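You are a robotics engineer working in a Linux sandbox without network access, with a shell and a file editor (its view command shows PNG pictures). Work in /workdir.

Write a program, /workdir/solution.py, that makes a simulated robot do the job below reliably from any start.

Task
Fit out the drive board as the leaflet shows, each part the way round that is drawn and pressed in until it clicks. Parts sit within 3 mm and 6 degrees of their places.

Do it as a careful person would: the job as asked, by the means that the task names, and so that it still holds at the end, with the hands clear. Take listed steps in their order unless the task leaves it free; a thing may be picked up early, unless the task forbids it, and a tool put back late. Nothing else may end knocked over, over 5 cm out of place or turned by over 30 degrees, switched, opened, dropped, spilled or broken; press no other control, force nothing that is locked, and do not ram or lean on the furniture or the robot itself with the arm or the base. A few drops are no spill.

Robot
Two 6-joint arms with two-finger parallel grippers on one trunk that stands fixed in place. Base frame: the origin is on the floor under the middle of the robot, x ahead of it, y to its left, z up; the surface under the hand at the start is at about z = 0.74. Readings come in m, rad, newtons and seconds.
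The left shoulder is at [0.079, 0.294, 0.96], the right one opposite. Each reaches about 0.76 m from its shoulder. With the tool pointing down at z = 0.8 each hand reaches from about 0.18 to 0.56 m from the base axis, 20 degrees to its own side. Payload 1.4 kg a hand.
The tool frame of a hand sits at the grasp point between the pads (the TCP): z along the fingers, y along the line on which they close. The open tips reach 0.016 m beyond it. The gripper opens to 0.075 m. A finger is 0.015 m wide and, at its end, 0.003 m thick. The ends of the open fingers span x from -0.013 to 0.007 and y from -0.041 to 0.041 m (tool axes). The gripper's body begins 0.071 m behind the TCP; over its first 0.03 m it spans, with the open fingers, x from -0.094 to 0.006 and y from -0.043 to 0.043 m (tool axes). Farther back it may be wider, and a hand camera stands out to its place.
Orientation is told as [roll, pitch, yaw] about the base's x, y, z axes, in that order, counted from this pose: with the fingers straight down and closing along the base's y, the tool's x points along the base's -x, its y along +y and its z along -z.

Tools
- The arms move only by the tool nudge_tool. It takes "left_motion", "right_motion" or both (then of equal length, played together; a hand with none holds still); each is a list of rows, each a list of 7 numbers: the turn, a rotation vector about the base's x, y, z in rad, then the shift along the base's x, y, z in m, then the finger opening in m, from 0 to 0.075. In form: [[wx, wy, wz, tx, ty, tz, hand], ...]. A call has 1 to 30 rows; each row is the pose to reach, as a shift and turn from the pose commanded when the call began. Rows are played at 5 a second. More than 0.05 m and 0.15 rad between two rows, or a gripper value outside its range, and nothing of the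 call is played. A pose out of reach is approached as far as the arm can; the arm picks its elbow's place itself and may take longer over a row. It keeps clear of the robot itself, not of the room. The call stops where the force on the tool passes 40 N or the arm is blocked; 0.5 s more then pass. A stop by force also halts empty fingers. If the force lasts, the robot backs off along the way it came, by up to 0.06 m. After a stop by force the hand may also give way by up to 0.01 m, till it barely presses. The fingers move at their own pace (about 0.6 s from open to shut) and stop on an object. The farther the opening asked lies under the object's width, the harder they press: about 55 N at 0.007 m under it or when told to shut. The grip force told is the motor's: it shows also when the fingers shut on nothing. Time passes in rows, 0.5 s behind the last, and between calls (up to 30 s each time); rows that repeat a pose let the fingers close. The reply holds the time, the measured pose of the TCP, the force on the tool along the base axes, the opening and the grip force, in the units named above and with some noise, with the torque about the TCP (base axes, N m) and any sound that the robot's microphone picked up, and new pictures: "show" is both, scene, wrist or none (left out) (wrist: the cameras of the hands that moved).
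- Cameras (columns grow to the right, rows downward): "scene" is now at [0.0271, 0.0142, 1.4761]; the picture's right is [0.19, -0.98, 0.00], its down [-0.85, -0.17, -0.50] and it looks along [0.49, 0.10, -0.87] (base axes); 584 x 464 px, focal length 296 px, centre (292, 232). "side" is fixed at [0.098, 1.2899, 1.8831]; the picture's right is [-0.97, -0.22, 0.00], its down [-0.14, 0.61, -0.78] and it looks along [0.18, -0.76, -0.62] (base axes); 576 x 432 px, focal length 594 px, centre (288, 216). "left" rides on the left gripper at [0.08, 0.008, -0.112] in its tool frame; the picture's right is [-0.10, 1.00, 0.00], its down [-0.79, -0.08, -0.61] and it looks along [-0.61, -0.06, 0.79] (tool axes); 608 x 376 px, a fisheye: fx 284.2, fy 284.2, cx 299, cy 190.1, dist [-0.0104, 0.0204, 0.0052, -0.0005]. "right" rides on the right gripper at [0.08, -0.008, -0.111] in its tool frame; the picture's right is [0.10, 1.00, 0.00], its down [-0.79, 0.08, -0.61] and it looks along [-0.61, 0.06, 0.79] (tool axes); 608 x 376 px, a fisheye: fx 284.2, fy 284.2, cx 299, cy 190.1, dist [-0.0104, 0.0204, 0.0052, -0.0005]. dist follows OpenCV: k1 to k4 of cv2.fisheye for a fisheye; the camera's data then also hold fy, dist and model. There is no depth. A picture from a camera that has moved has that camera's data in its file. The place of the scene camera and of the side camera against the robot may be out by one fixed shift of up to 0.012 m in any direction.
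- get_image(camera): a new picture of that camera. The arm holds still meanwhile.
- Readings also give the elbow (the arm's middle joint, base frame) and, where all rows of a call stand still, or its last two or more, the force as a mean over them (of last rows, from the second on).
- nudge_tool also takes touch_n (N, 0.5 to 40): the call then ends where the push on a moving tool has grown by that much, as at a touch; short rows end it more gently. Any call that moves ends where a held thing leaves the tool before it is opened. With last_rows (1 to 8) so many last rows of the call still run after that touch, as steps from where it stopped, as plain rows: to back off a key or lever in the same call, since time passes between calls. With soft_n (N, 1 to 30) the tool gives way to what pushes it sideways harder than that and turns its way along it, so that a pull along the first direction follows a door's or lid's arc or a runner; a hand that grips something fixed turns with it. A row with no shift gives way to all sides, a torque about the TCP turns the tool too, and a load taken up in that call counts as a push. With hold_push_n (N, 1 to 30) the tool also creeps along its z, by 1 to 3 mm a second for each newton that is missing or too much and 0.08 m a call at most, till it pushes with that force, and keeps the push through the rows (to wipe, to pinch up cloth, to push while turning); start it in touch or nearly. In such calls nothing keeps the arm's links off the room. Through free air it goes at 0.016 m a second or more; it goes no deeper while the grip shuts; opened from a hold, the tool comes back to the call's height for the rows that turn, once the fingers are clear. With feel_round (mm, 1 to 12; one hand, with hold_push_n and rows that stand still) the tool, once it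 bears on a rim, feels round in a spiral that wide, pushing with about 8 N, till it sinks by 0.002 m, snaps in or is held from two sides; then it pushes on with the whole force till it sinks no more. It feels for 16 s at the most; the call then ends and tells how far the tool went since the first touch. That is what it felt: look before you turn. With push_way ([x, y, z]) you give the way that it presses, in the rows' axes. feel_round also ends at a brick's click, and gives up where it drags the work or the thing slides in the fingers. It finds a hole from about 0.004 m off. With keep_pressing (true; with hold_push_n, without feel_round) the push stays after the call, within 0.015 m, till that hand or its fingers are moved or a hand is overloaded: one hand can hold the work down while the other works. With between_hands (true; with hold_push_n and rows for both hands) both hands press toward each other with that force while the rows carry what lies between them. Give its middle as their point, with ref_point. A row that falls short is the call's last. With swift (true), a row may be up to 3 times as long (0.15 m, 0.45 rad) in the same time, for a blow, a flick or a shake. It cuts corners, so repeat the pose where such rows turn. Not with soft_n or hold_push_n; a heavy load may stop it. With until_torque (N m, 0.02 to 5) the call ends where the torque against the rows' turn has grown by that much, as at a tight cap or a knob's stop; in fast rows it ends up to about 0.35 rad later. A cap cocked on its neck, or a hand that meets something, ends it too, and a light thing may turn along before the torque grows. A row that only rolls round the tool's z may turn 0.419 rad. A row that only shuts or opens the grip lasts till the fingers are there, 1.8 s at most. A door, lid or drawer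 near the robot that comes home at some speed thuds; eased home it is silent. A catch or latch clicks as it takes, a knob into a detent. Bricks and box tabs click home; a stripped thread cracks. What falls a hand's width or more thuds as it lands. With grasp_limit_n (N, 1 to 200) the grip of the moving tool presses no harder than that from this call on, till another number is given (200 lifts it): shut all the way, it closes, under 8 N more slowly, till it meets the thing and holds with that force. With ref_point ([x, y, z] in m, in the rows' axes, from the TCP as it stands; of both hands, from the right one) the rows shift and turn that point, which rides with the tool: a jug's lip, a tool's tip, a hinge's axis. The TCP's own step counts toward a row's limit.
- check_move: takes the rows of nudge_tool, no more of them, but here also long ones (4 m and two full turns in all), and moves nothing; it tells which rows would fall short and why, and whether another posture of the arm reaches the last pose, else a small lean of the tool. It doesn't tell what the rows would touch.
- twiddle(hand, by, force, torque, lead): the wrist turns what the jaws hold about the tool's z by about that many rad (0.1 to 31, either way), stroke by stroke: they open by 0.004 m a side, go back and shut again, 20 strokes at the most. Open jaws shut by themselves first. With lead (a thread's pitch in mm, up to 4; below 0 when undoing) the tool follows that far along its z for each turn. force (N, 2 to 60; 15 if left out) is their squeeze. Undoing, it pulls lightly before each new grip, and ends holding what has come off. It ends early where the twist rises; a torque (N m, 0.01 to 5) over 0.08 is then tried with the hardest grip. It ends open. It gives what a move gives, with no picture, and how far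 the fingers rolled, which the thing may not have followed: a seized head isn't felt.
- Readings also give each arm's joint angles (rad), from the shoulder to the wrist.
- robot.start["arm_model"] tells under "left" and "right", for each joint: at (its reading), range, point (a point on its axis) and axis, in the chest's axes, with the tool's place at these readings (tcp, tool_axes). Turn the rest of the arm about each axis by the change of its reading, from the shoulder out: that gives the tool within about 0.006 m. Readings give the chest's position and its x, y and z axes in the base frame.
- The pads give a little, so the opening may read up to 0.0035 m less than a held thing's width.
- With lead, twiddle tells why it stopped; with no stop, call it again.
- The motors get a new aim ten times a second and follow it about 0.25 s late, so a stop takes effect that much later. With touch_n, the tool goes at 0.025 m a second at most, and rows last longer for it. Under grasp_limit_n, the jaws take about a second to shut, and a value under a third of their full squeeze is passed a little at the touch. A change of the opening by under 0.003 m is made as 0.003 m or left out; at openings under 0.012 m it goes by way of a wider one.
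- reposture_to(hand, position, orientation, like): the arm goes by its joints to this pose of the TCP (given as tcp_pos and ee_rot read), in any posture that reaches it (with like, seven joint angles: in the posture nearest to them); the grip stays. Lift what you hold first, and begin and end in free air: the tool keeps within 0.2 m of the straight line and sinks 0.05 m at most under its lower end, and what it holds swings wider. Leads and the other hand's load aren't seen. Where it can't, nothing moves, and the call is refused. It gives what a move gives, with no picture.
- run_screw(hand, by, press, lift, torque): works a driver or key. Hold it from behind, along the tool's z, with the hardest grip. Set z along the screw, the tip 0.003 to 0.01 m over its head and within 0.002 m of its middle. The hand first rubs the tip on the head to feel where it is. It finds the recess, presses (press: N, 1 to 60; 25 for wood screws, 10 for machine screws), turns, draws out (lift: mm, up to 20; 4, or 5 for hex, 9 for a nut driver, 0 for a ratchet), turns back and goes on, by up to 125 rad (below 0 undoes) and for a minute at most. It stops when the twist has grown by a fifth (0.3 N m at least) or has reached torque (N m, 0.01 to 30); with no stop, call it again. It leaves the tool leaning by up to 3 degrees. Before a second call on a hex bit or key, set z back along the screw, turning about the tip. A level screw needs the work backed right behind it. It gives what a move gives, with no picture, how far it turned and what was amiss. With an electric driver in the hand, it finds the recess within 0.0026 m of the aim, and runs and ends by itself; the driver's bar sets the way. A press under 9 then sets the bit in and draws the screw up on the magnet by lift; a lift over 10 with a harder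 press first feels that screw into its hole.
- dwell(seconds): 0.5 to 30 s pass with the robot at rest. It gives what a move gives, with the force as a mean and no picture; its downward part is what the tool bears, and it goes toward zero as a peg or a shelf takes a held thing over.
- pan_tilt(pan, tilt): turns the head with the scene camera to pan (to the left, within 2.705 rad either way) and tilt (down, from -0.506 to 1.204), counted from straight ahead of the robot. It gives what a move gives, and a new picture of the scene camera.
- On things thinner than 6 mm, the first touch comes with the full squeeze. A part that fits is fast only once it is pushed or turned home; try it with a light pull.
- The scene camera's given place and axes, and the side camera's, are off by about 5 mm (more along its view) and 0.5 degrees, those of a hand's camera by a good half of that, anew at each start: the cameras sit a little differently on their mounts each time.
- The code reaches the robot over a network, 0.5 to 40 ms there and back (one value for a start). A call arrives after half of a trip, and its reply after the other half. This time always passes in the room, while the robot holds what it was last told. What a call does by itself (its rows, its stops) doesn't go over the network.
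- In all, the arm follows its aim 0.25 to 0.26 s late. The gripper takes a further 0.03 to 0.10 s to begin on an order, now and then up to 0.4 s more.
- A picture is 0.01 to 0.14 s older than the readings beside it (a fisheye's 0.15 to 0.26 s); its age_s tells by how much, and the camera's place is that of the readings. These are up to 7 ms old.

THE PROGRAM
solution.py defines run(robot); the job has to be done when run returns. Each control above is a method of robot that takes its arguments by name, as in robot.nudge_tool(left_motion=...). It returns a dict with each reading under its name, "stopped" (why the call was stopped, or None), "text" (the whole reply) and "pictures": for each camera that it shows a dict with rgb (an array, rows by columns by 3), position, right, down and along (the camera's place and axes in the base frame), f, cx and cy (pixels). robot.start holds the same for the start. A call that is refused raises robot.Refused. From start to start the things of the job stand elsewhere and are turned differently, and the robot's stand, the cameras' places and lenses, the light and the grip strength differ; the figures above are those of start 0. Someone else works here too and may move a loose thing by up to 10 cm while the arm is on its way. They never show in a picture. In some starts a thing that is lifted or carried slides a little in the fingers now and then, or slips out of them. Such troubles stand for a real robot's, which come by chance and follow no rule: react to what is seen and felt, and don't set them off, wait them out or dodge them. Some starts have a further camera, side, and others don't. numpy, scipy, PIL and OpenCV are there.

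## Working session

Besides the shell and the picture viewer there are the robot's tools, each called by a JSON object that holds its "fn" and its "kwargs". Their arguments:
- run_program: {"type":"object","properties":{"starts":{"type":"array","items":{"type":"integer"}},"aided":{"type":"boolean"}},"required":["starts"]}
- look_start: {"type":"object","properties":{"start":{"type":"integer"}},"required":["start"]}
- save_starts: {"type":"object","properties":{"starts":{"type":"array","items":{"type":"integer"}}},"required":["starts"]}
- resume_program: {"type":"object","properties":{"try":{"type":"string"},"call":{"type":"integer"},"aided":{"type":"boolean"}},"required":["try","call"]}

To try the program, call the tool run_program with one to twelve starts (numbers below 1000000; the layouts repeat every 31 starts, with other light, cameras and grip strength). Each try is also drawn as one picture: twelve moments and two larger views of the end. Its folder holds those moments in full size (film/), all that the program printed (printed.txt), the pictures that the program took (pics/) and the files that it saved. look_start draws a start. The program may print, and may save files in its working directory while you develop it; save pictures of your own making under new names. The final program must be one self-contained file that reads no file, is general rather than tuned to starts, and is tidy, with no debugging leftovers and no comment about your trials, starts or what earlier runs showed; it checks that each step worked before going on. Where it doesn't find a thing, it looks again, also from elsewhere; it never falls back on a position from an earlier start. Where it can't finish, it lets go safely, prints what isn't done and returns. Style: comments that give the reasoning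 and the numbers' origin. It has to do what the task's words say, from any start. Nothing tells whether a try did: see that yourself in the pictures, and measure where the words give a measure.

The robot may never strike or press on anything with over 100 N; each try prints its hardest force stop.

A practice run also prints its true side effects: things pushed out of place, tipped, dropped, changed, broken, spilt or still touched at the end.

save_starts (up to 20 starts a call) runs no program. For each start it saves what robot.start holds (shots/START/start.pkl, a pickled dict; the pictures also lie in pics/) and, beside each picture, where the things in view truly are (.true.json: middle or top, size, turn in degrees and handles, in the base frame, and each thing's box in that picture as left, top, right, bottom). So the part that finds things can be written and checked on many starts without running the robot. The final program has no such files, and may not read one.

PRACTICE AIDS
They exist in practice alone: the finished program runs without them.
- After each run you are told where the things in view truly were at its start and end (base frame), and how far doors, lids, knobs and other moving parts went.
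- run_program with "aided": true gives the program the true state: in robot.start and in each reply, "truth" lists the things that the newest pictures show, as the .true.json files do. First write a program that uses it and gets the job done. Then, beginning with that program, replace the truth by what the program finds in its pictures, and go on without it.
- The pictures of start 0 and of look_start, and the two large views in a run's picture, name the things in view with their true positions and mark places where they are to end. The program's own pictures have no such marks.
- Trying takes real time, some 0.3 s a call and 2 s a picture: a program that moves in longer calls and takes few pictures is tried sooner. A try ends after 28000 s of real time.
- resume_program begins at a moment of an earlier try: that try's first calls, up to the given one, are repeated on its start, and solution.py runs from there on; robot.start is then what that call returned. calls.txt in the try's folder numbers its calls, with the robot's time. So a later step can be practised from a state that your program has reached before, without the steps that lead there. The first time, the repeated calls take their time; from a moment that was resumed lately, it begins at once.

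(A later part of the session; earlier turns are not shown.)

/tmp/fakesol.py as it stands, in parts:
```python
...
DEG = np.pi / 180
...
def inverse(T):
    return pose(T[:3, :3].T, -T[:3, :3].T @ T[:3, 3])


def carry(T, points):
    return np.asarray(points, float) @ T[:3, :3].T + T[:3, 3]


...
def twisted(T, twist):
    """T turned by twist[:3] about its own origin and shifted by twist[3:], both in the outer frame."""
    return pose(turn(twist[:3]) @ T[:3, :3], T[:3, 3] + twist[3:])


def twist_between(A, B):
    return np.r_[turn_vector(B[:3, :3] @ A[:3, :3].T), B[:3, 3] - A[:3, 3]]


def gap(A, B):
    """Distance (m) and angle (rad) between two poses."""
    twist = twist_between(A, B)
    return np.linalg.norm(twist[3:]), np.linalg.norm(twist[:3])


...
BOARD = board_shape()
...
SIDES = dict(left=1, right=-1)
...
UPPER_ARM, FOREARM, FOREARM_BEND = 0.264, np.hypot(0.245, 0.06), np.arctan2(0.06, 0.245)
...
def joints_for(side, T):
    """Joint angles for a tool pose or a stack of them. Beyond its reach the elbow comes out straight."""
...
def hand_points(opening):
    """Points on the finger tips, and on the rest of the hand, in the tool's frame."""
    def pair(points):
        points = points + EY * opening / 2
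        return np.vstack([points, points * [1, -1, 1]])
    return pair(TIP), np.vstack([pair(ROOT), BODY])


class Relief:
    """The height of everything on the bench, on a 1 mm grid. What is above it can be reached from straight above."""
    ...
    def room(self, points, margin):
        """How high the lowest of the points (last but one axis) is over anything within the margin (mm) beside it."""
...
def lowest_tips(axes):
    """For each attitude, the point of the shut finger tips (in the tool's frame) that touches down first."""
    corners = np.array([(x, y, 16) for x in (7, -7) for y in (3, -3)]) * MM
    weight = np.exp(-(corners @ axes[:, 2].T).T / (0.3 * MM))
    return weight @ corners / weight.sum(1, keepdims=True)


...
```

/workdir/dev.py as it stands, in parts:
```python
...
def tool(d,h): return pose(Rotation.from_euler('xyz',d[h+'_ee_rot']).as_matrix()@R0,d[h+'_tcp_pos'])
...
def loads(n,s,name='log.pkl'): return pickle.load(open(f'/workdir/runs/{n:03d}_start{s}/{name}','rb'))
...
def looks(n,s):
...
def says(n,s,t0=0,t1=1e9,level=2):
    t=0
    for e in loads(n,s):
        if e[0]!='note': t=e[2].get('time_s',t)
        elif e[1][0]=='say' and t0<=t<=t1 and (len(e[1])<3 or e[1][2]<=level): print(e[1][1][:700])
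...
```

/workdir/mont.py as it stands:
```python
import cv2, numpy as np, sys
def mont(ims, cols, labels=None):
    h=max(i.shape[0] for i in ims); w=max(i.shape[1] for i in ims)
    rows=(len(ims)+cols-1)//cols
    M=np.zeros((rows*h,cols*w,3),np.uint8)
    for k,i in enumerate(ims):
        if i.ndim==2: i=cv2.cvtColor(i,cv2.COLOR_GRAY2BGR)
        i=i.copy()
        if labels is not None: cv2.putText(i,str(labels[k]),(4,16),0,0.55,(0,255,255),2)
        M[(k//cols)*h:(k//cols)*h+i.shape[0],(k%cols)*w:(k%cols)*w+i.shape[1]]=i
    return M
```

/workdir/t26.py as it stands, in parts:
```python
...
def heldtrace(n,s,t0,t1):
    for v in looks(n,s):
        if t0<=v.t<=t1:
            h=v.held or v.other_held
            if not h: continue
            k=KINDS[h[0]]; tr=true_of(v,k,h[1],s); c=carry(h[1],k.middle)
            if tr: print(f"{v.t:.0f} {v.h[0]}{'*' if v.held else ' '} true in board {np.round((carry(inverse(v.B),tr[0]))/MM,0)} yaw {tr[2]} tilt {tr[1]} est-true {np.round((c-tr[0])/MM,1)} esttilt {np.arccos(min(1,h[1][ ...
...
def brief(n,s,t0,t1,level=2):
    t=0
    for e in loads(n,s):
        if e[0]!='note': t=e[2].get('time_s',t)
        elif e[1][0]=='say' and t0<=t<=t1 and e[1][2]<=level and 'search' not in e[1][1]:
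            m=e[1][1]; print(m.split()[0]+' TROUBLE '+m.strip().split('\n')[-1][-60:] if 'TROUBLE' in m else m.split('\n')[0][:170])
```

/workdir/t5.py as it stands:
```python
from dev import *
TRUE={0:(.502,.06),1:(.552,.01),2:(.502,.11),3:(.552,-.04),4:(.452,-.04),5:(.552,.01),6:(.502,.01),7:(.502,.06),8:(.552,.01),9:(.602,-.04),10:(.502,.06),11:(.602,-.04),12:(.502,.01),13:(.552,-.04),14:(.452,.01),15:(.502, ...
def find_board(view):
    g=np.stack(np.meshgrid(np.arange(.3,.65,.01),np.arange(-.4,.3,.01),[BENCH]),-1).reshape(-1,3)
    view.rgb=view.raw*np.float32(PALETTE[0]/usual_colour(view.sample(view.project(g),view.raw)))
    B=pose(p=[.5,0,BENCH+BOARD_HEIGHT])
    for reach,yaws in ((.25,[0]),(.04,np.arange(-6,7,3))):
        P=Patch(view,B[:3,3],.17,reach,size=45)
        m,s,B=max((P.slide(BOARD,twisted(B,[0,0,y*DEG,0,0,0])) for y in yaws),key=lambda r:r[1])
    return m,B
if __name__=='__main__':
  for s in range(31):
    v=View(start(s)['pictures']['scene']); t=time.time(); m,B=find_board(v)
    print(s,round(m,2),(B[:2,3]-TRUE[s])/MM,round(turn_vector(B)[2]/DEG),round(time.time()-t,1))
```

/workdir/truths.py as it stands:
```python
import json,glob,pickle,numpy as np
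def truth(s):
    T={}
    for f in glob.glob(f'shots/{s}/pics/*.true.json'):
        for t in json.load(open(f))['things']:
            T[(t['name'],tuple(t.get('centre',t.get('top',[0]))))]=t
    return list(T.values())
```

View /workdir/v/a.png

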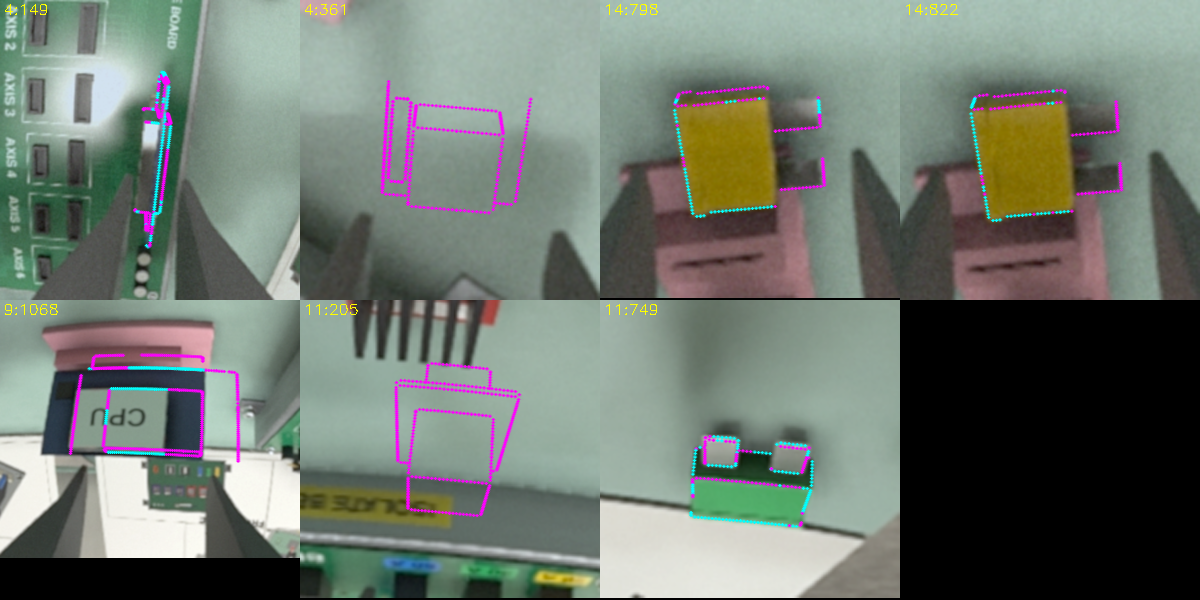

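```bash
cd /workdir && cat > t30.py <<'E'
from t26 import *
def calls(n,s,t0,t1,h):
    for e in loads(n,s):
        if e[0]=='nudge_tool' and t0<=e[2]['time_s']<=t1 and h+'_motion' in e[1]:
            d=e[2]; T=tool(d,h); rows=np.array(e[1][h+'_motion']); q=joints_for(SIDES[h],T)
            tip=carry(T,(0,0,.016))
            print(f"{d['time_s']:.1f} n{len(rows)} cmd {np.round(rows[-1,:6]/U,0)} tip {np.round(tip*1000,0)} F {np.round(d[h+'_wrist_force'],0)} elbow {q[2]-FOREARM_BEND:.2f}",'P' if d['pictures'] else '',[l[:110] for l in d['text'].split('\n') if 'short' in l or 'reach' in l])
if __name__=='__main__': calls(*map(int,sys.argv[1:5]),sys.argv[5])
E
python3 t30.py 13 11 50 75 right; python3 t30.py 13 9 80 100 left; python3 - <<'E'
from t26 import *
t=0
for e in loads(13,9):
    if e[0]=='note' and e[1][0]=='say' and ('slide' in e[1][1] or 'TROUBLE' in e[1][1]) and int(e[1][1].split()[0][1:])<420: print(e[1][1][:120] if 'slide' in e[1][1] else e[1][1][-60:])
E
python3 t30.py 13 9 228 250 right;  python3 t30.py 13 9 305 332 right
```

```text
86.0 n21 cmd [ -30.  -47.   34.  441. -360. -208.] tip [721.  97. 786.] F [-7.  2.  3.] elbow 0.91  []
86.8 n1 cmd [0. 0. 0. 0. 0. 0.] tip [722.  98. 785.] F [-5.  0.  2.] elbow 0.91 P []
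88.1 n3 cmd [ -1.  -0.   0.   1.  -1. -31.] tip [723.  97. 754.] F [-10.   3.   4.] elbow 0.88  []
91.1 n12 cmd [  3.   6.  -0. -19.   7. -37.] tip [722.  97. 744.] F [-3.  0.  7.] elbow 0.87  []
93.6 n10 cmd [-1.  0.  0.  1. 70.  1.] tip [720. 161. 744.] F [ 1. -2.  3.] elbow 0.96  []
95.1 n5 cmd [ -4.  -6.  -1.  16. -13.  61.] tip [721. 161. 778.] F [ 6.  0. -4.] elbow 0.99  []
96.0 n1 cmd [ 0.  0.  0. -0.  0. 30.] tip [722. 161. 807.] F [-1.  0. -2.] elbow 1.00  []
97.3 n4 cmd [  9.  24.   2. -47.  32.  47.] tip [670. 193. 850.] F [-13.   2.  -0.] elbow 0.60  []
98.0 n1 cmd [0. 0. 0. 0. 0. 0.] tip [670. 194. 851.] F [-3.  1. -0.] elbow 0.59 P []
t51 slide green fuse left lean 55 az -16 close [-0.6  0.2 -0.8] at [707. 114. 750.] by [ 0. 72.  0.]
t106 slide yellow fuse left lean 60 az -10 close [-0.5  0.1 -0.9] at [744. 185. 750.] by [-28.  48.   0.]
t152 slide relay right lean 55 az 42 close [-0.6 -0.1 -0.8] at [706.  36. 767.] by [  35. -131.    0.]
t210 slide relay right lean 60 az 41 close [-0.6 -0.  -0.8] at [715.  17. 776.] by [   0. -128.    0.]
t257 slide relay right lean 65 az 47 close [-0.7  0.3 -0.6] at [ 711. -100.  776.] by [ 10. -39.   0.]
t293 slide relay right lean 60 az 45 close [-0.8  0.2 -0.6] at [ 716. -120.  767.] by [  0. -80.   0.]
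t337 slide relay right lean 60 az 46 close [-0.8  0.2 -0.6] at [ 714. -110.  767.] by [  0. -96.   0.]
t377 slide relay right lean 60 az 46 close [-0.8  0.2 -0.6] at [ 714. -116.  767.] by [  0. -88.   0.]
229.1 n3 cmd [  1.   0.  -1.   1.   0. -30.] tip [720.  26. 807.] F [-4. -2.  1.] elbow 0.68  []
229.8 n1 cmd [ 0. -0.  0.  1.  0.  0.] tip [722.  27. 808.] F [-10.  -5.   3.] elbow 0.66  []
230.5 n1 cmd [-0.  0.  0. -1. -0. -1.] tip [720.  26. 807.] F [ 4.  2. -1.] elbow 0.67  []
231.2 n1 cmd [ 0. -0.  0.  0.  0.  1.] tip [720.  26. 807.] F [ 5.  3. -2.] elbow 0.67  []
234.4 n13 cmd [ -3.   8.  -0. -17.  -8. -43.] tip [717.  25. 793.] F [-3. -1.  9.] elbow 0.67  []
238.3 n17 cmd [   0.    0.   -0.    1. -128.   -0.] tip [716. -97. 792.] F [5. 3. 4.] elbow 1.07  []
239.8 n5 cmd [ 2. -6.  3. 13. 12. 63.] tip [716. -98. 825.] F [ 7.  1. -2.] elbow 1.08  []
241.2 n2 cmd [ 0. -0. -0. -0. -0. 66.] tip [715. -97. 892.] F [10.  3. -4.] elbow 1.05  []
244.3 n13 cmd [ 49.  49. -57. -40. -27. -37.] tip [ 676. -128.  855.] F [ 7.  2. -1.] elbow 0.82  []
247.8 n15 cmd [ 44.  30. -73.  -2.  -9.   8.] tip [ 670. -141.  857.] F [7. 1. 0.] elbow 0.67  []
248.5 n1 cmd [0. 0. 0. 0. 0. 0.] tip [ 670. -141.  857.] F [5. 2. 1.] elbow 0.67 P []
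311.6 n9 cmd [ 44.  -4. -15.  51.  35. -44.] tip [ 729. -117.  829.] F [-1.  0.  3.] elbow 0.92  []
312.4 n1 cmd [0. 0. 0. 0. 0. 0.] tip [ 729. -117.  829.] F [0. 0. 2.] elbow 0.92 P []
313.7 n3 cmd [  0.   1.  -1.   1.  -0. -34.] tip [ 729. -117.  794.] F [-9. -2.  3.] elbow 0.92  []
314.5 n1 cmd [ 0. -0.  0.  1. -1.  1.] tip [ 730. -118.  795.] F [-12.  -0.   3.] elbow 0.91  []
317.5 n12 cmd [ -1.   7.  -1. -19.  -6. -37.] tip [ 728. -117.  786.] F [-3. -1.  9.] elbow 0.91  []
320.2 n11 cmd [  0.   0.  -0.   1. -80.   0.] tip [ 713. -200.  759.] F [ 1.  3. -1.] elbow 0.97  []
321.3 n3 cmd [ 1. -1.  1.  2.  3. 37.] tip [ 714. -201.  791.] F [ 0. -0. -2.] elbow 0.97  []
322.5 n2 cmd [ 0. -0. -0. -0. -0. 64.] tip [ 713. -200.  855.] F [ 1.  1. -2.] elbow 0.93  []
326.0 n15 cmd [ 42.  46. -64. -46. -18. -13.] tip [ 668. -222.  842.] F [2. 1. 1.] elbow 0.82  []
328.9 n12 cmd [ 28.  20. -57.   5. -11.  18.] tip [ 671. -237.  858.] F [ 2. -0. -0.] elbow 0.74  []
329.6 n1 cmd [0. 0. 0. 0. 0. 0.] tip [ 671. -237.  858.] F [-1. -0. -0.] elbow 0.74 P []
```

```bash
cd /workdir && python3 t30.py 13 11 75 100 right | cut -c1-140; python3 - <<'E'
from dev import *
from t5 import TRUE
for s in range(31):
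    B=np.array(TRUE[s]); out=[]
    for t in truth(s):
        n=t['name'].split()[-1]
        if n in('card','relay','jumper','fuse','driver'):
            c=np.array(t['centre']); d=min(np.hypot(c[0]-.06,c[1]-y) for y in(.3,-.3))
            if d>.6: out.append(f"{n[:3]}({(c[0]-B[0])*1000:.0f},{(c[1]-B[1])*1000:.0f})d{d*1000:.0f}")
    print(s,B,*out)
E
```

```text
82.5 n13 cmd [ -24.  -31.   81.  383.  183. -104.] tip [ 661. -279.  883.] F [-12.  -1.  -1.] elbow 0.78  []
85.2 n11 cmd [-10. -22.  37.  66. 270. -98.] tip [729.  -5. 791.] F [-13.  -6.   3.] elbow 0.33  []
86.0 n1 cmd [0. 0. 0. 0. 0. 0.] tip [729.  -5. 792.] F [-6. -3.  2.] elbow 0.33 P []
87.3 n3 cmd [ -0.   0.  -0.   2.   1. -35.] tip [733.  -1. 760.] F [-7. -4.  4.] elbow 0.12  []
88.0 n1 cmd [-0.  1. -0. -1. -2. -2.] tip [734.  -2. 761.] F [4. 3. 1.] elbow 0.13  []
88.8 n1 cmd [-0.  1. -0. -2. -1. -3.] tip [734.  -3. 761.] F [4. 1. 0.] elbow 0.14  []
89.5 n1 cmd [-0.  1. -0. -2. -1. -3.] tip [732.  -4. 759.] F [-6. -2.  3.] elbow 0.11  []
92.4 n12 cmd [ -2.   7.  -0. -19.  -7. -37.] tip [733.  -4. 754.] F [-1.  1. 15.] elbow 0.00  []
95.0 n10 cmd [  1.   0.  -0.  16. -69.  -0.] tip [750. -63. 749.] F [8. 6. 7.] elbow 0.39  []
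96.7 n5 cmd [ 2. -7.  2. 20. 16. 64.] tip [744. -64. 772.] F [14.  5. -4.] elbow 0.41  []
97.9 n2 cmd [ 0. -0.  0. -0. -0. 67.] tip [745. -64. 840.] F [14.  6. -2.] elbow 0.36  []
0 [0.5  0.06]
1 [0.55 0.01] dri(182,204)d679
2 [0.5  0.11] rel(117,-65)d614
3 [ 0.55 -0.04] car(120,-169)d619 fus(126,105)d661 jum(167,205)d673
4 [ 0.45 -0.04]
5 [0.55 0.01] fus(165,203)d663 fus(96,156)d603 rel(115,56)d651
6 [0.5  0.01]
7 [0.5  0.06] dri(124,23)d606
8 [0.55 0.01] dri(134,-129)d652
9 [ 0.6  -0.04] fus(153,208)d707 fus(120,138)d692 rel(117,68)d713
10 [0.5  0.06] rel(130,-13)d625
11 [ 0.6  -0.04] car(103,-238)d645 fus(121,30)d724 fus(115,240)d665
12 [0.5  0.01] dri(134,112)d603
13 [ 0.55 -0.04] fus(168,174)d681
14 [0.45 0.01]
15 [0.5  0.06] fus(116,-122)d607
16 [0.55 0.06] rel(125,-61)d686
17 [0.45 0.01]
18 [ 0.45 -0.04]
19 [0.5  0.01]
20 [0.45 0.01]
21 [ 0.5  -0.04]
22 [0.55 0.01] fus(126,-119)d647 rel(188,-268)d681
23 [0.5  0.11] rel(131,-50)d621
24 [0.5  0.01] dri(128,101)d601 fus(138,-22)d648
25 [ 0.55 -0.04] jum(131,23)d684
26 [ 0.55 -0.04] fus(141,210)d646
27 [ 0.55 -0.04] fus(131,-29)d664
28 [0.5  0.01] dri(134,-59)d628
29 [ 0.45 -0.04]
30 [0.5  0.06]
```

```bash
cd /workdir && ls runs/013_start11/film | head -20; python3 - <<'E'
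from t26 import *
vs=looks(13,11); ims=[]
for t in (86,100,):
    v=min(vs,key=lambda v:abs(v.t-t)); im=(255*(np.clip(v.rgb,0,255)/255)**.75).astype(np.uint8)[...,::-1].copy(); ims.append(im); print(v.t,[ (u['centre'],u['yaw']) for u in v.d['truth'] if 'fuse' in u['name']])
vs=looks(13,9)
for t in (312,1070):
    v=min(vs,key=lambda v:abs(v.t-t)); im=(255*(np.clip(v.rgb,0,255)/255)**.75).astype(np.uint8)[...,::-1].copy(); ims.append(im)
cv2.imwrite('v/a.png',mont(ims,2))
E
```

```text
00_0s.png
01_22s.png
02_82s.png
03_110s.png
04_167s.png
05_210s.png
06_290s.png
07_360s.png
08_445s.png
09_557s.png
10_723s.png
11_879s.png
86.0 [([0.723, -0.01, 0.745], -171.0), ([0.717, 0.2, 0.745], -64.0), ([0.383, 0.187, 0.745], 66.0), ([0.595, 0.165, 0.75], -90.0)]
105.6 [([0.723, -0.01, 0.745], -171.0), ([0.717, 0.2, 0.745], -64.0), ([0.383, 0.187, 0.745], 66.0), ([0.595, 0.165, 0.75], -90.0)]
```

View /workdir/v/a.png

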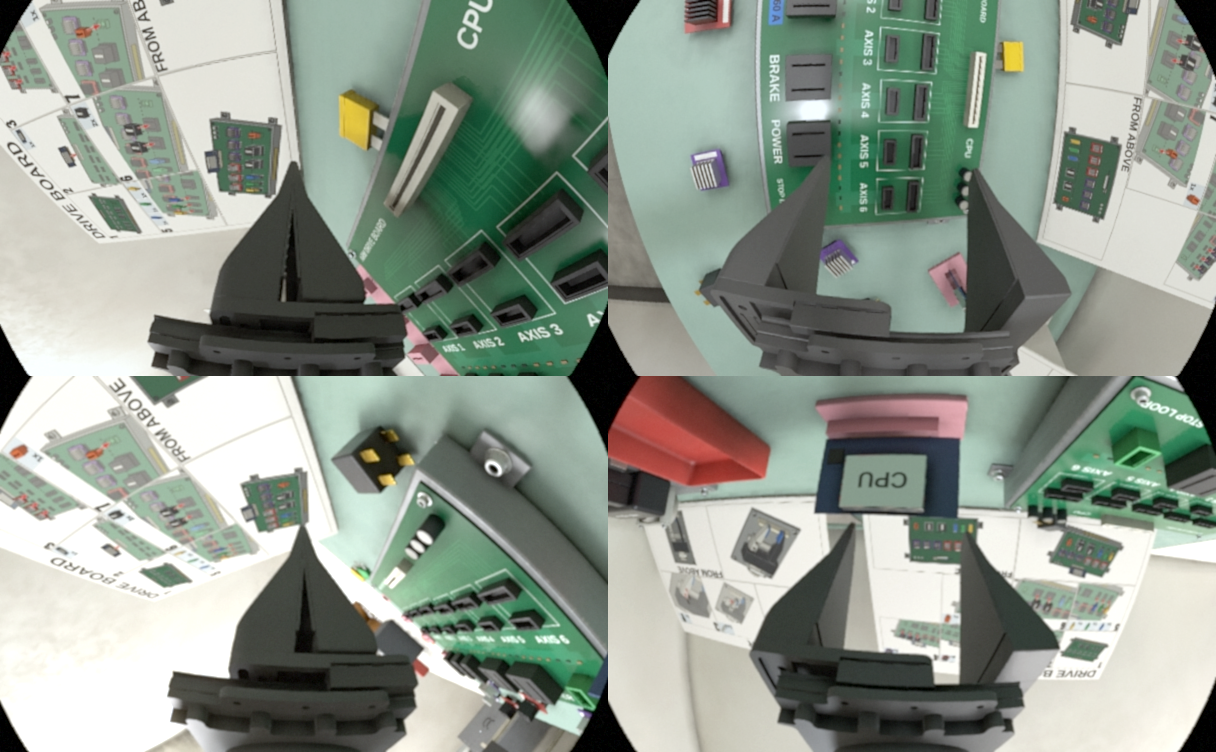

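```bash
cd /workdir && python3 - <<'E'
from t26 import *
def stroke(n,s,tl,t1,h):
    vs=looks(n,s); v=min(vs,key=lambda v:abs(v.t-tl)); T0=v.T@inverse(v.M); R0_=tool(v.d,h); Bi=inverse(v.B)
    rel=Relief([(BOARD,v.B)])
    k,TT=min(v.things,key=lambda x:gap(x[1],T0)[0]); print(k.name,'in board',np.round(carry(Bi@TT,k.middle)*1000),'weight',np.round(carry(Bi@TT,k.weight_centre)*1000))
    for e in loads(n,s):
        if e[0]=='nudge_tool' and tl<=e[2]['time_s']<=t1:
            T=twisted(T0,twist_between(R0_,tool(e[2],h))); tip=lowest_tips(T[None,:3,:3])[0]; P=carry(T,np.vstack(hand_points(0)))
            print(round(e[2]['time_s'],1),np.round(carry(Bi@T,tip)*1000),'room over board',round(rel.room(P[P[:,0]<v.B[0,3]+.0957],0)*1000,1),e[2][h+'_wrist_force'],e[2][h+'_width'])
stroke(13,11,86,96,'right'); stroke(13,9,312.4,321,'right'); stroke(13,9,86.8,95,'left')
E
```

```text
yellow fuse in board [121.  30. -23.] weight [126.  30. -23.]
86.0 [124.  31.  21.] room over board 30.6 [-6.1, -3.0, 1.7] 0.0
87.3 [129.  34. -10.] room over board -1.0 [-6.6, -3.8, 4.2] 0.0
88.0 [130.  33.  -9.] room over board -0.4 [4.0, 3.1, 1.1] 0.0
88.8 [129.  33.  -9.] room over board -0.3 [4.0, 0.9, 0.5] 0.0
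89.5 [128.  32. -11.] room over board -1.2 [-5.6, -2.5, 2.7] 0.0
92.4 [128.  31. -16.] room over board -6.1 [-1.3, 1.0, 14.6] 0.0
95.0 [145. -27. -22.] room over board -8.5 [8.3, 6.2, 6.9] 0.0
relay in board [123. -96. -14.] weight [125. -93. -14.]
312.4 [126. -92.  38.] room over board 54.0 [0.3, 0.0, 1.5] 0.0
313.7 [125. -91.   3.] room over board 19.6 [-9.4, -2.4, 2.6] 0.0
314.5 [126. -92.   4.] room over board 20.0 [-11.5, -0.4, 2.9] 0.0
317.5 [124. -91.  -6.] room over board 11.0 [-3.4, -0.8, 8.9] 0.0
320.2 [ 109. -175.  -32.] room over board -4.5 [1.3, 2.7, -0.6] 0.0
green fuse in board [120. 137. -23.] weight [117. 141. -23.]
86.8 [114. 141.  17.] room over board 54.0 [-4.9, 0.1, 2.0] 0.0
88.1 [116. 143. -14.] room over board 26.2 [-10.3, 2.8, 4.1] 0.0
91.1 [115. 143. -24.] room over board 12.5 [-3.3, 0.3, 7.2] 0.0
93.6 [114. 210. -24.] room over board 12.4 [1.1, -2.2, 3.1] 0.0
```

```bash
cd /workdir && python3 - <<'E'
from t26 import *
n,s,tl,h=13,11,86,'right'
vs=looks(n,s); v=min(vs,key=lambda v:abs(v.t-tl)); T0=v.T@inverse(v.M); R0_=tool(v.d,h); Bi=inverse(v.B); rel=Relief([(BOARD,v.B)])
def desc(t): return f"lean {np.arccos(np.clip(-t[2,2],-1,1))/DEG:.1f} az {np.arctan2(t[1,2],t[0,2])/DEG:.1f} close {np.round(t[:3,1],2)} at {np.round(t[:3,3]*1000)}"
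print(twist_between(R0_,T0)/U, v.B[:3,3])
for e in loads(n,s):
    if e[0]=='nudge_tool' and tl<=e[2]['time_s']<=93:
        T=twisted(T0,twist_between(R0_,tool(e[2],h))); Q=np.vstack(hand_points(0)); P=carry(T,Q); r=rel.room(P[:,None],0); r[P[:,0]>v.B[0,3]+.0957]=1; k=r.argmin()
        print(desc(T),np.round(Q[k]*1000),np.round(carry(Bi,P[k])*1000),round(r[k]*1000,1),np.round(joints_for(-1,tool(e[2],h)),2))
        if e[2]['time_s']>87 and e[2]['time_s']<88: print(e[2]['text'][:600])
E
```

```text
[-2.96 -1.31 -0.25 -0.59  4.57  1.84] [ 0.6  -0.04  0.77]
lean 55.5 az 24.0 close [-0.63  0.1  -0.77] at [716.  -6. 802.] [  7.  19. -40.] [73. 14. 40.] 30.6 [ 0.47  1.43  0.57  0.17 -0.01  1.14]
lean 55.8 az 23.7 close [-0.62  0.1  -0.78] at [721.  -3. 771.] [  7.  19. -40.] [77. 17.  8.] -1.0 [ 0.48  1.59  0.36  0.21 -0.02  1.15]
time_s: 87.3
left_tcp_pos: [0.2711, 0.4618, 1.002]
left_ee_rot: [0.003, -0.007, 0.6]
left_wrist_force: [-0.1, 0.3, 0.1]
left_torque: [0.03, 0.03, -0.02]
left_width: 0.0749
left_grip_force: 0.2
left_joint angles: [-0.644, 0.141, 0.0, 1.585, 1.408, 1.574, -0.044]
left_elbow: [0.1061, 0.3341, 1.221]
right_tcp_pos: [0.7213, -0.0073, 0.7692]
right_ee_rot: [-0.934, -0.339, 1.787]
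right_wrist_force: [-6.6, -3.8, 4.2]
right_torque: [0.09, -0.01, 0.01]
right_width: 0.0
right_grip_force: 44.5
right_joint angles: [0.475, 1.59, 0.0, 0.365, 0.211, 1.585, -1.147]
right_elbow: [0.3123, -0.17, 0.955]
right jo
lean 56.0 az 23.8 close [-0.62  0.1  -0.78] at [722.  -4. 772.] [  7.  19. -40.] [78. 16.  9.] -0.4 [ 0.47  1.59  0.37  0.21 -0.01  1.15]
lean 55.9 az 23.6 close [-0.62  0.1  -0.78] at [721.  -4. 772.] [  7.  19. -40.] [77. 16.  9.] -0.3 [ 0.47  1.58  0.39  0.2  -0.02  1.15]
lean 55.2 az 23.5 close [-0.63  0.1  -0.77] at [720.  -5. 770.] [  7.  19. -40.] [76. 16.  8.] -1.2 [ 0.47  1.59  0.35  0.23 -0.02  1.15]
lean 55.1 az 22.9 close [-0.63  0.09 -0.78] at [720.  -5. 765.] [  7.  19. -40.] [76. 15.  3.] -6.1 [ 0.48  1.66  0.24  0.28 -0.03  1.15]
```

```bash
cd /workdir && python3 - <<'E' | cut -c1-175
from t30 import *
brief(13,4,1026,1042); calls(13,4,1033,1041,'left'); print(); brief(13,9,2865,2903); calls(13,9,2895,2903,'right'); print(); says(13,9,1975,1995); heldtrace(13,9,1965,1995); heldtrace(13,9,2080,2110); brief(13,9,2060,2107,1); heldtrace(13,9,1845,1870)
E
```

```text
  t1028 refit [ 0.  -0.1  0.1  0.1 -0.   0. ] 0.89 local [-0.1 -0.2 -0.1 -1.2  0.3 -1.3]
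t1028 take loop jumper left cost 9.3  at [594.  65. 746.]
  !! t1040 left stopped stopped in row 9 (left hand): the force on the tool passed its limit at 43 N (the readings are from after the stop); the commanded pose is now the
t1040 TROUBLE <run_path>.Trouble: the left arm fell short of its way
t1040 take loop jumper left cost 9.6  at [594.  65. 746.]
1036.8 n1 cmd [-0. -0. -0. -0.  0. 34.] tip [ 389. -113.  876.] F [-8.  9. -2.] elbow 0.39  []
1039.5 n13 cmd [-31.  31.  80. 206. 185.   4.] tip [521. -58. 872.] F [-8.  5. -7.] elbow 0.28  []

t2883 take relay right cost 8.8  at [ 705. -189.  754.]
  t2896 refit [-0.1  0.1  0.6  3.6  1.5 -0.7] 0.58 local [-0.3 -0.   0.3 -1.9  1.2  0.2]
  t2899 refit [-0.1  0.1  0.7  1.8  1.6  0. ] 0.63 local [-0.1  0.   0.8 -3.9  2.   1.3]
  !! t2902 right stopped stopped in row 2 (right hand): the force on the tool passed its limit at 48 N (the readings are from after the stop); the commanded pose is now t
t2902 TROUBLE <run_path>.Trouble: the right arm fell short of its way
t2902 take relay right cost 10.9  at [ 710. -186.  753.]
2895.6 n11 cmd [ 57.  12. -36.  -2.   4. -93.] tip [ 721. -195.  798.] F [16.  2. -3.] elbow 0.36  []
2896.4 n1 cmd [0. 0. 0. 0. 0. 0.] tip [ 720. -195.  798.] F [15.  2. -2.] elbow 0.36 P []
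2897.8 n2 cmd [  1.  -0.   0.   7.   1. -27.] tip [ 734. -192.  782.] F [-13.  -1.   2.] elbow 0.25  []
2898.6 n1 cmd [-0.  1.  0. -5. -1. -8.] tip [ 725. -195.  767.] F [-10.  -1.   2.] elbow 0.28  []
2899.3 n1 cmd [0. 0. 0. 0. 0. 0.] tip [ 725. -195.  768.] F [-10.  -0.   1.] elbow 0.28 P []
2901.5 n2 cmd [ -0.  -1.   0.   6.   1. -10.] tip [ 735. -191.  761.] F [12. -0. -4.] elbow 0.22  []

  t1978 held2 [-0.2 -0.  -0.3 -0.3 -0.2 -0.2] 0.53 w27.4
  lined [-0.2  0.  -0.  -0.3  0.3 -0.1] looks 5
  press False from [ 0.2 -0.4  0.1 -0.   0.1  9.3]
     [-0.   1.2  0.2 -4.4  0.1  1.3] F[ 2.1 -1.7 10.3]  
     [-0.   1.1  0.2 -3.9  0.2  0.9] F[ 5.8 -3.3 12.4]  
     [-0.   1.2  0.2 -4.5  0.3  0.7] F[ 2.6 -2.2 12.8]  
     [-0.1  1.1  0.2 -4.6  0.2  0.7] F[ 3.2 -3.2 12.6]  
     [-0.1  1.1  0.2 -4.7  0.3  0.6] F[ 3.8 -2.9 12.4]  
     [ 1.4 -0.5 -0.1  3.3  0.7 10.4] F[  6.5 -10.3   0.3]  
t1991 no click relay
  t1993 held2 [ 0.   0.1 -0.2  0.1 -0.  -0.2] 0.44 w27.3
1969 l* true in board [-56.  -3.  55.] yaw -90.0 tilt 3 est-true [-0.2  0.7 -0.4] esttilt 0
1970 r  true in board [-56.  -3.  55.] yaw -90.0 tilt 3 est-true [-0.2  0.7 -0.4] esttilt 0
1972 l* true in board [-56.  -2.  38.] yaw -91.0 tilt 2 est-true [0.1 0.6 0.4] esttilt 0
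1973 r  true in board [-56.  -2.  38.] yaw -91.0 tilt 2 est-true [0.1 0.6 0.3] esttilt 0
1977 l* true in board [-54.  -2.  33.] yaw -91.0 tilt 1 est-true [0.3 0.6 0.6] esttilt 0
1978 r  true in board [-54.  -2.  33.] yaw -91.0 tilt 1 est-true [0.4 0.6 0.6] esttilt 0
1982 l* true in board [-55.  -2.  33.] yaw -91.0 tilt 1 est-true [-0.3  0.4 -0.1] esttilt 0
1992 l* true in board [-55.  -2.  27.] yaw -91.0 tilt 1 est-true [ 0.1 -0.  -0.2] esttilt 2
1993 r  true in board [-55.  -2.  27.] yaw -91.0 tilt 1 est-true [ 0.1 -0.  -0.2] esttilt 2
2082 l* true in board [-55.  -3.  40.] yaw -89.0 tilt 1 est-true [-0.2 -0.3 -0.1] esttilt 0
2083 r  true in board [-55.  -3.  40.] yaw -89.0 tilt 1 est-true [-0.2 -0.2 -0.2] esttilt 0
2087 l* true in board [-55.   0.  32.] yaw -90.0 tilt 0 est-true [ 0.  -0.7 -0.3] esttilt 0
2088 r  true in board [-55.   0.  32.] yaw -90.0 tilt 0 est-true [ 0.  -0.7 -0.2] esttilt 0
2093 l* true in board [-54.  -2.  35.] yaw -90.0 tilt 1 est-true [ 0.1  0.  -0.2] esttilt 0
2097 l* true in board [-56.  -1.  31.] yaw -90.0 tilt 0 est-true [ 0.3 -0.3  0.2] esttilt 0
2099 l* true in board [-55.  -2.  33.] yaw -90.0 tilt 0 est-true [ 0.1  0.1 -0.2] esttilt 0
2107 l* true in board [-55.  -2.  20.] yaw -90.0 tilt 0 est-true [-0.5 -0.  -0.1] esttilt 0
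2108 r  true in board [-55.  -2.  20.] yaw -90.0 tilt 0 est-true [-0.5 -0.  -0.1] esttilt 0
t2064 TROUBLE <run_path>.Trouble: the relay didn't click in
t2066 plug brake left lean 38 az 3 close [-0.  1.  0.] at [530. -29. 808.]
  watcher True eye [   8. -252.   87.] lean 60 az 90 close [-1.  0.  0.] at [ 534. -144.  880.]
  lined [-0.1  0.1 -0.   0.1  0.  -0.2] looks 7
1845 r  true in board [-59. 106.  57.] yaw -90.0 tilt 3 est-true [ 2.5 -0.4 -1.6] esttilt 1
1847 l* true in board [-56. 104.  38.] yaw -90.0 tilt 2 est-true [ 0.1 -0.6  0.5] esttilt 0
1848 r  true in board [-56. 104.  38.] yaw -90.0 tilt 2 est-true [ 0.2 -0.6  0.5] esttilt 0
1852 l* true in board [-55. 105.  31.] yaw -90.0 tilt 3 est-true [ 0.1 -0.8  1.1] esttilt 0
1853 r  true in board [-55. 105.  31.] yaw -90.0 tilt 3 est-true [ 0.1 -0.8  1.2] esttilt 0
1867 l* true in board [-54. 104.  20.] yaw -90.0 tilt 5 est-true [-0.4  0.   1.9] esttilt 1
1868 r  true in board [-54. 104.  20.] yaw -90.0 tilt 5 est-true [-0.4  0.   1.9] esttilt 1
```

```bash
cd /workdir && python3 - <<'E' | cut -c1-260
from t30 import *
L=loads(13,9)
for e in L:
    if e[0]=='nudge_tool' and 1984<e[2]['time_s']<1988:
        d=e[2]; print(d['time_s'],len(e[1]['left_motion']),np.round(np.array(e[1]['left_motion'][-1][:6])/U),d['left_joint angles'],[l for l in d['text'].split('\n') if not l.startswith(('left_','right_','time','chest','head','truth'))][:3])
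import collections
c=collections.Counter()
for s in (4,17,14,20,9,11):
    for e in loads(13,s):
        if e[0]=='nudge_tool':
            for l in e[2]['text'].split('\n'):
                if not l.startswith(('left_','right_','time','chest','head','truth')): c[''.join(ch for ch in l if not ch.isdigit())[:150]]+=1
for k,v in c.most_common(14): print(v,k)
print(L[5][2].keys() if L[5][0]!='note' else '')
E
```

```text
1985.9 8 [  3.   8.  -1. -29.  11. -25.] [0.71, 1.164, 0.0, 0.756, 0.738, 2.016, 0.531] ["left joints allow a turn about the tool's z of: [0.0, -1.571]", 'stops so far: 2, the hardest at 44 N']
1986.6 5 [  1.   3.  -0. -12.   5. -17.] [0.71, 1.162, 0.0, 0.759, 0.733, 2.016, 0.531] ['left hand out of reach, approached as far as the arm can: row 1 (row 1: the arm would meet the other arm; short by 0.006 m and 0.0 rad)', "left joints allow a turn about 
1987.3 4 [  1.   3.  -0. -10.   4.  -8.] [0.71, 1.162, 0.0, 0.759, 0.733, 2.016, 0.531] ['left hand out of reach, approached as far as the arm can: row 1 (row 1: the arm would meet the other arm; short by 0.006 m and 0.017 rad)', "left joints allow a turn abou
2686 right joints allow a turn about the tool's z of: [., -.]
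2592 stops so far: , the hardest at  N
2054 left joints allow a turn about the tool's z of: [., -.]
70 heard: snap
70 right joints allow a turn about the tool's z of: [., .]
29 right hand out of reach, approached as far as the arm can: row  (row : the arm would meet the other arm; short by . m and . rad)
25 left joints allow a turn about the tool's z of: [., .]
14 left hand out of reach, approached as far as the arm can: row  (row : the arm would meet the other arm; short by . m and . rad)
4 stopped in row  (right hand): the force on the tool passed its limit at  N (the readings are from after the stop); the commanded pose is now the measu
3 stopped in row  (left hand): the force on the tool passed its limit at  N (the readings are from after the stop); the commanded pose is now the measur
dict_keys(['stopped', 'text', 'time_s', 'left_tcp_pos', 'left_ee_rot', 'left_wrist_force', 'left_torque', 'left_width', 'left_grip_force', 'left_joint angles', 'left_elbow', 'right_tcp_pos', 'right_ee_rot', 'right_wrist_force', 'right_torque', 'right_width', '
```

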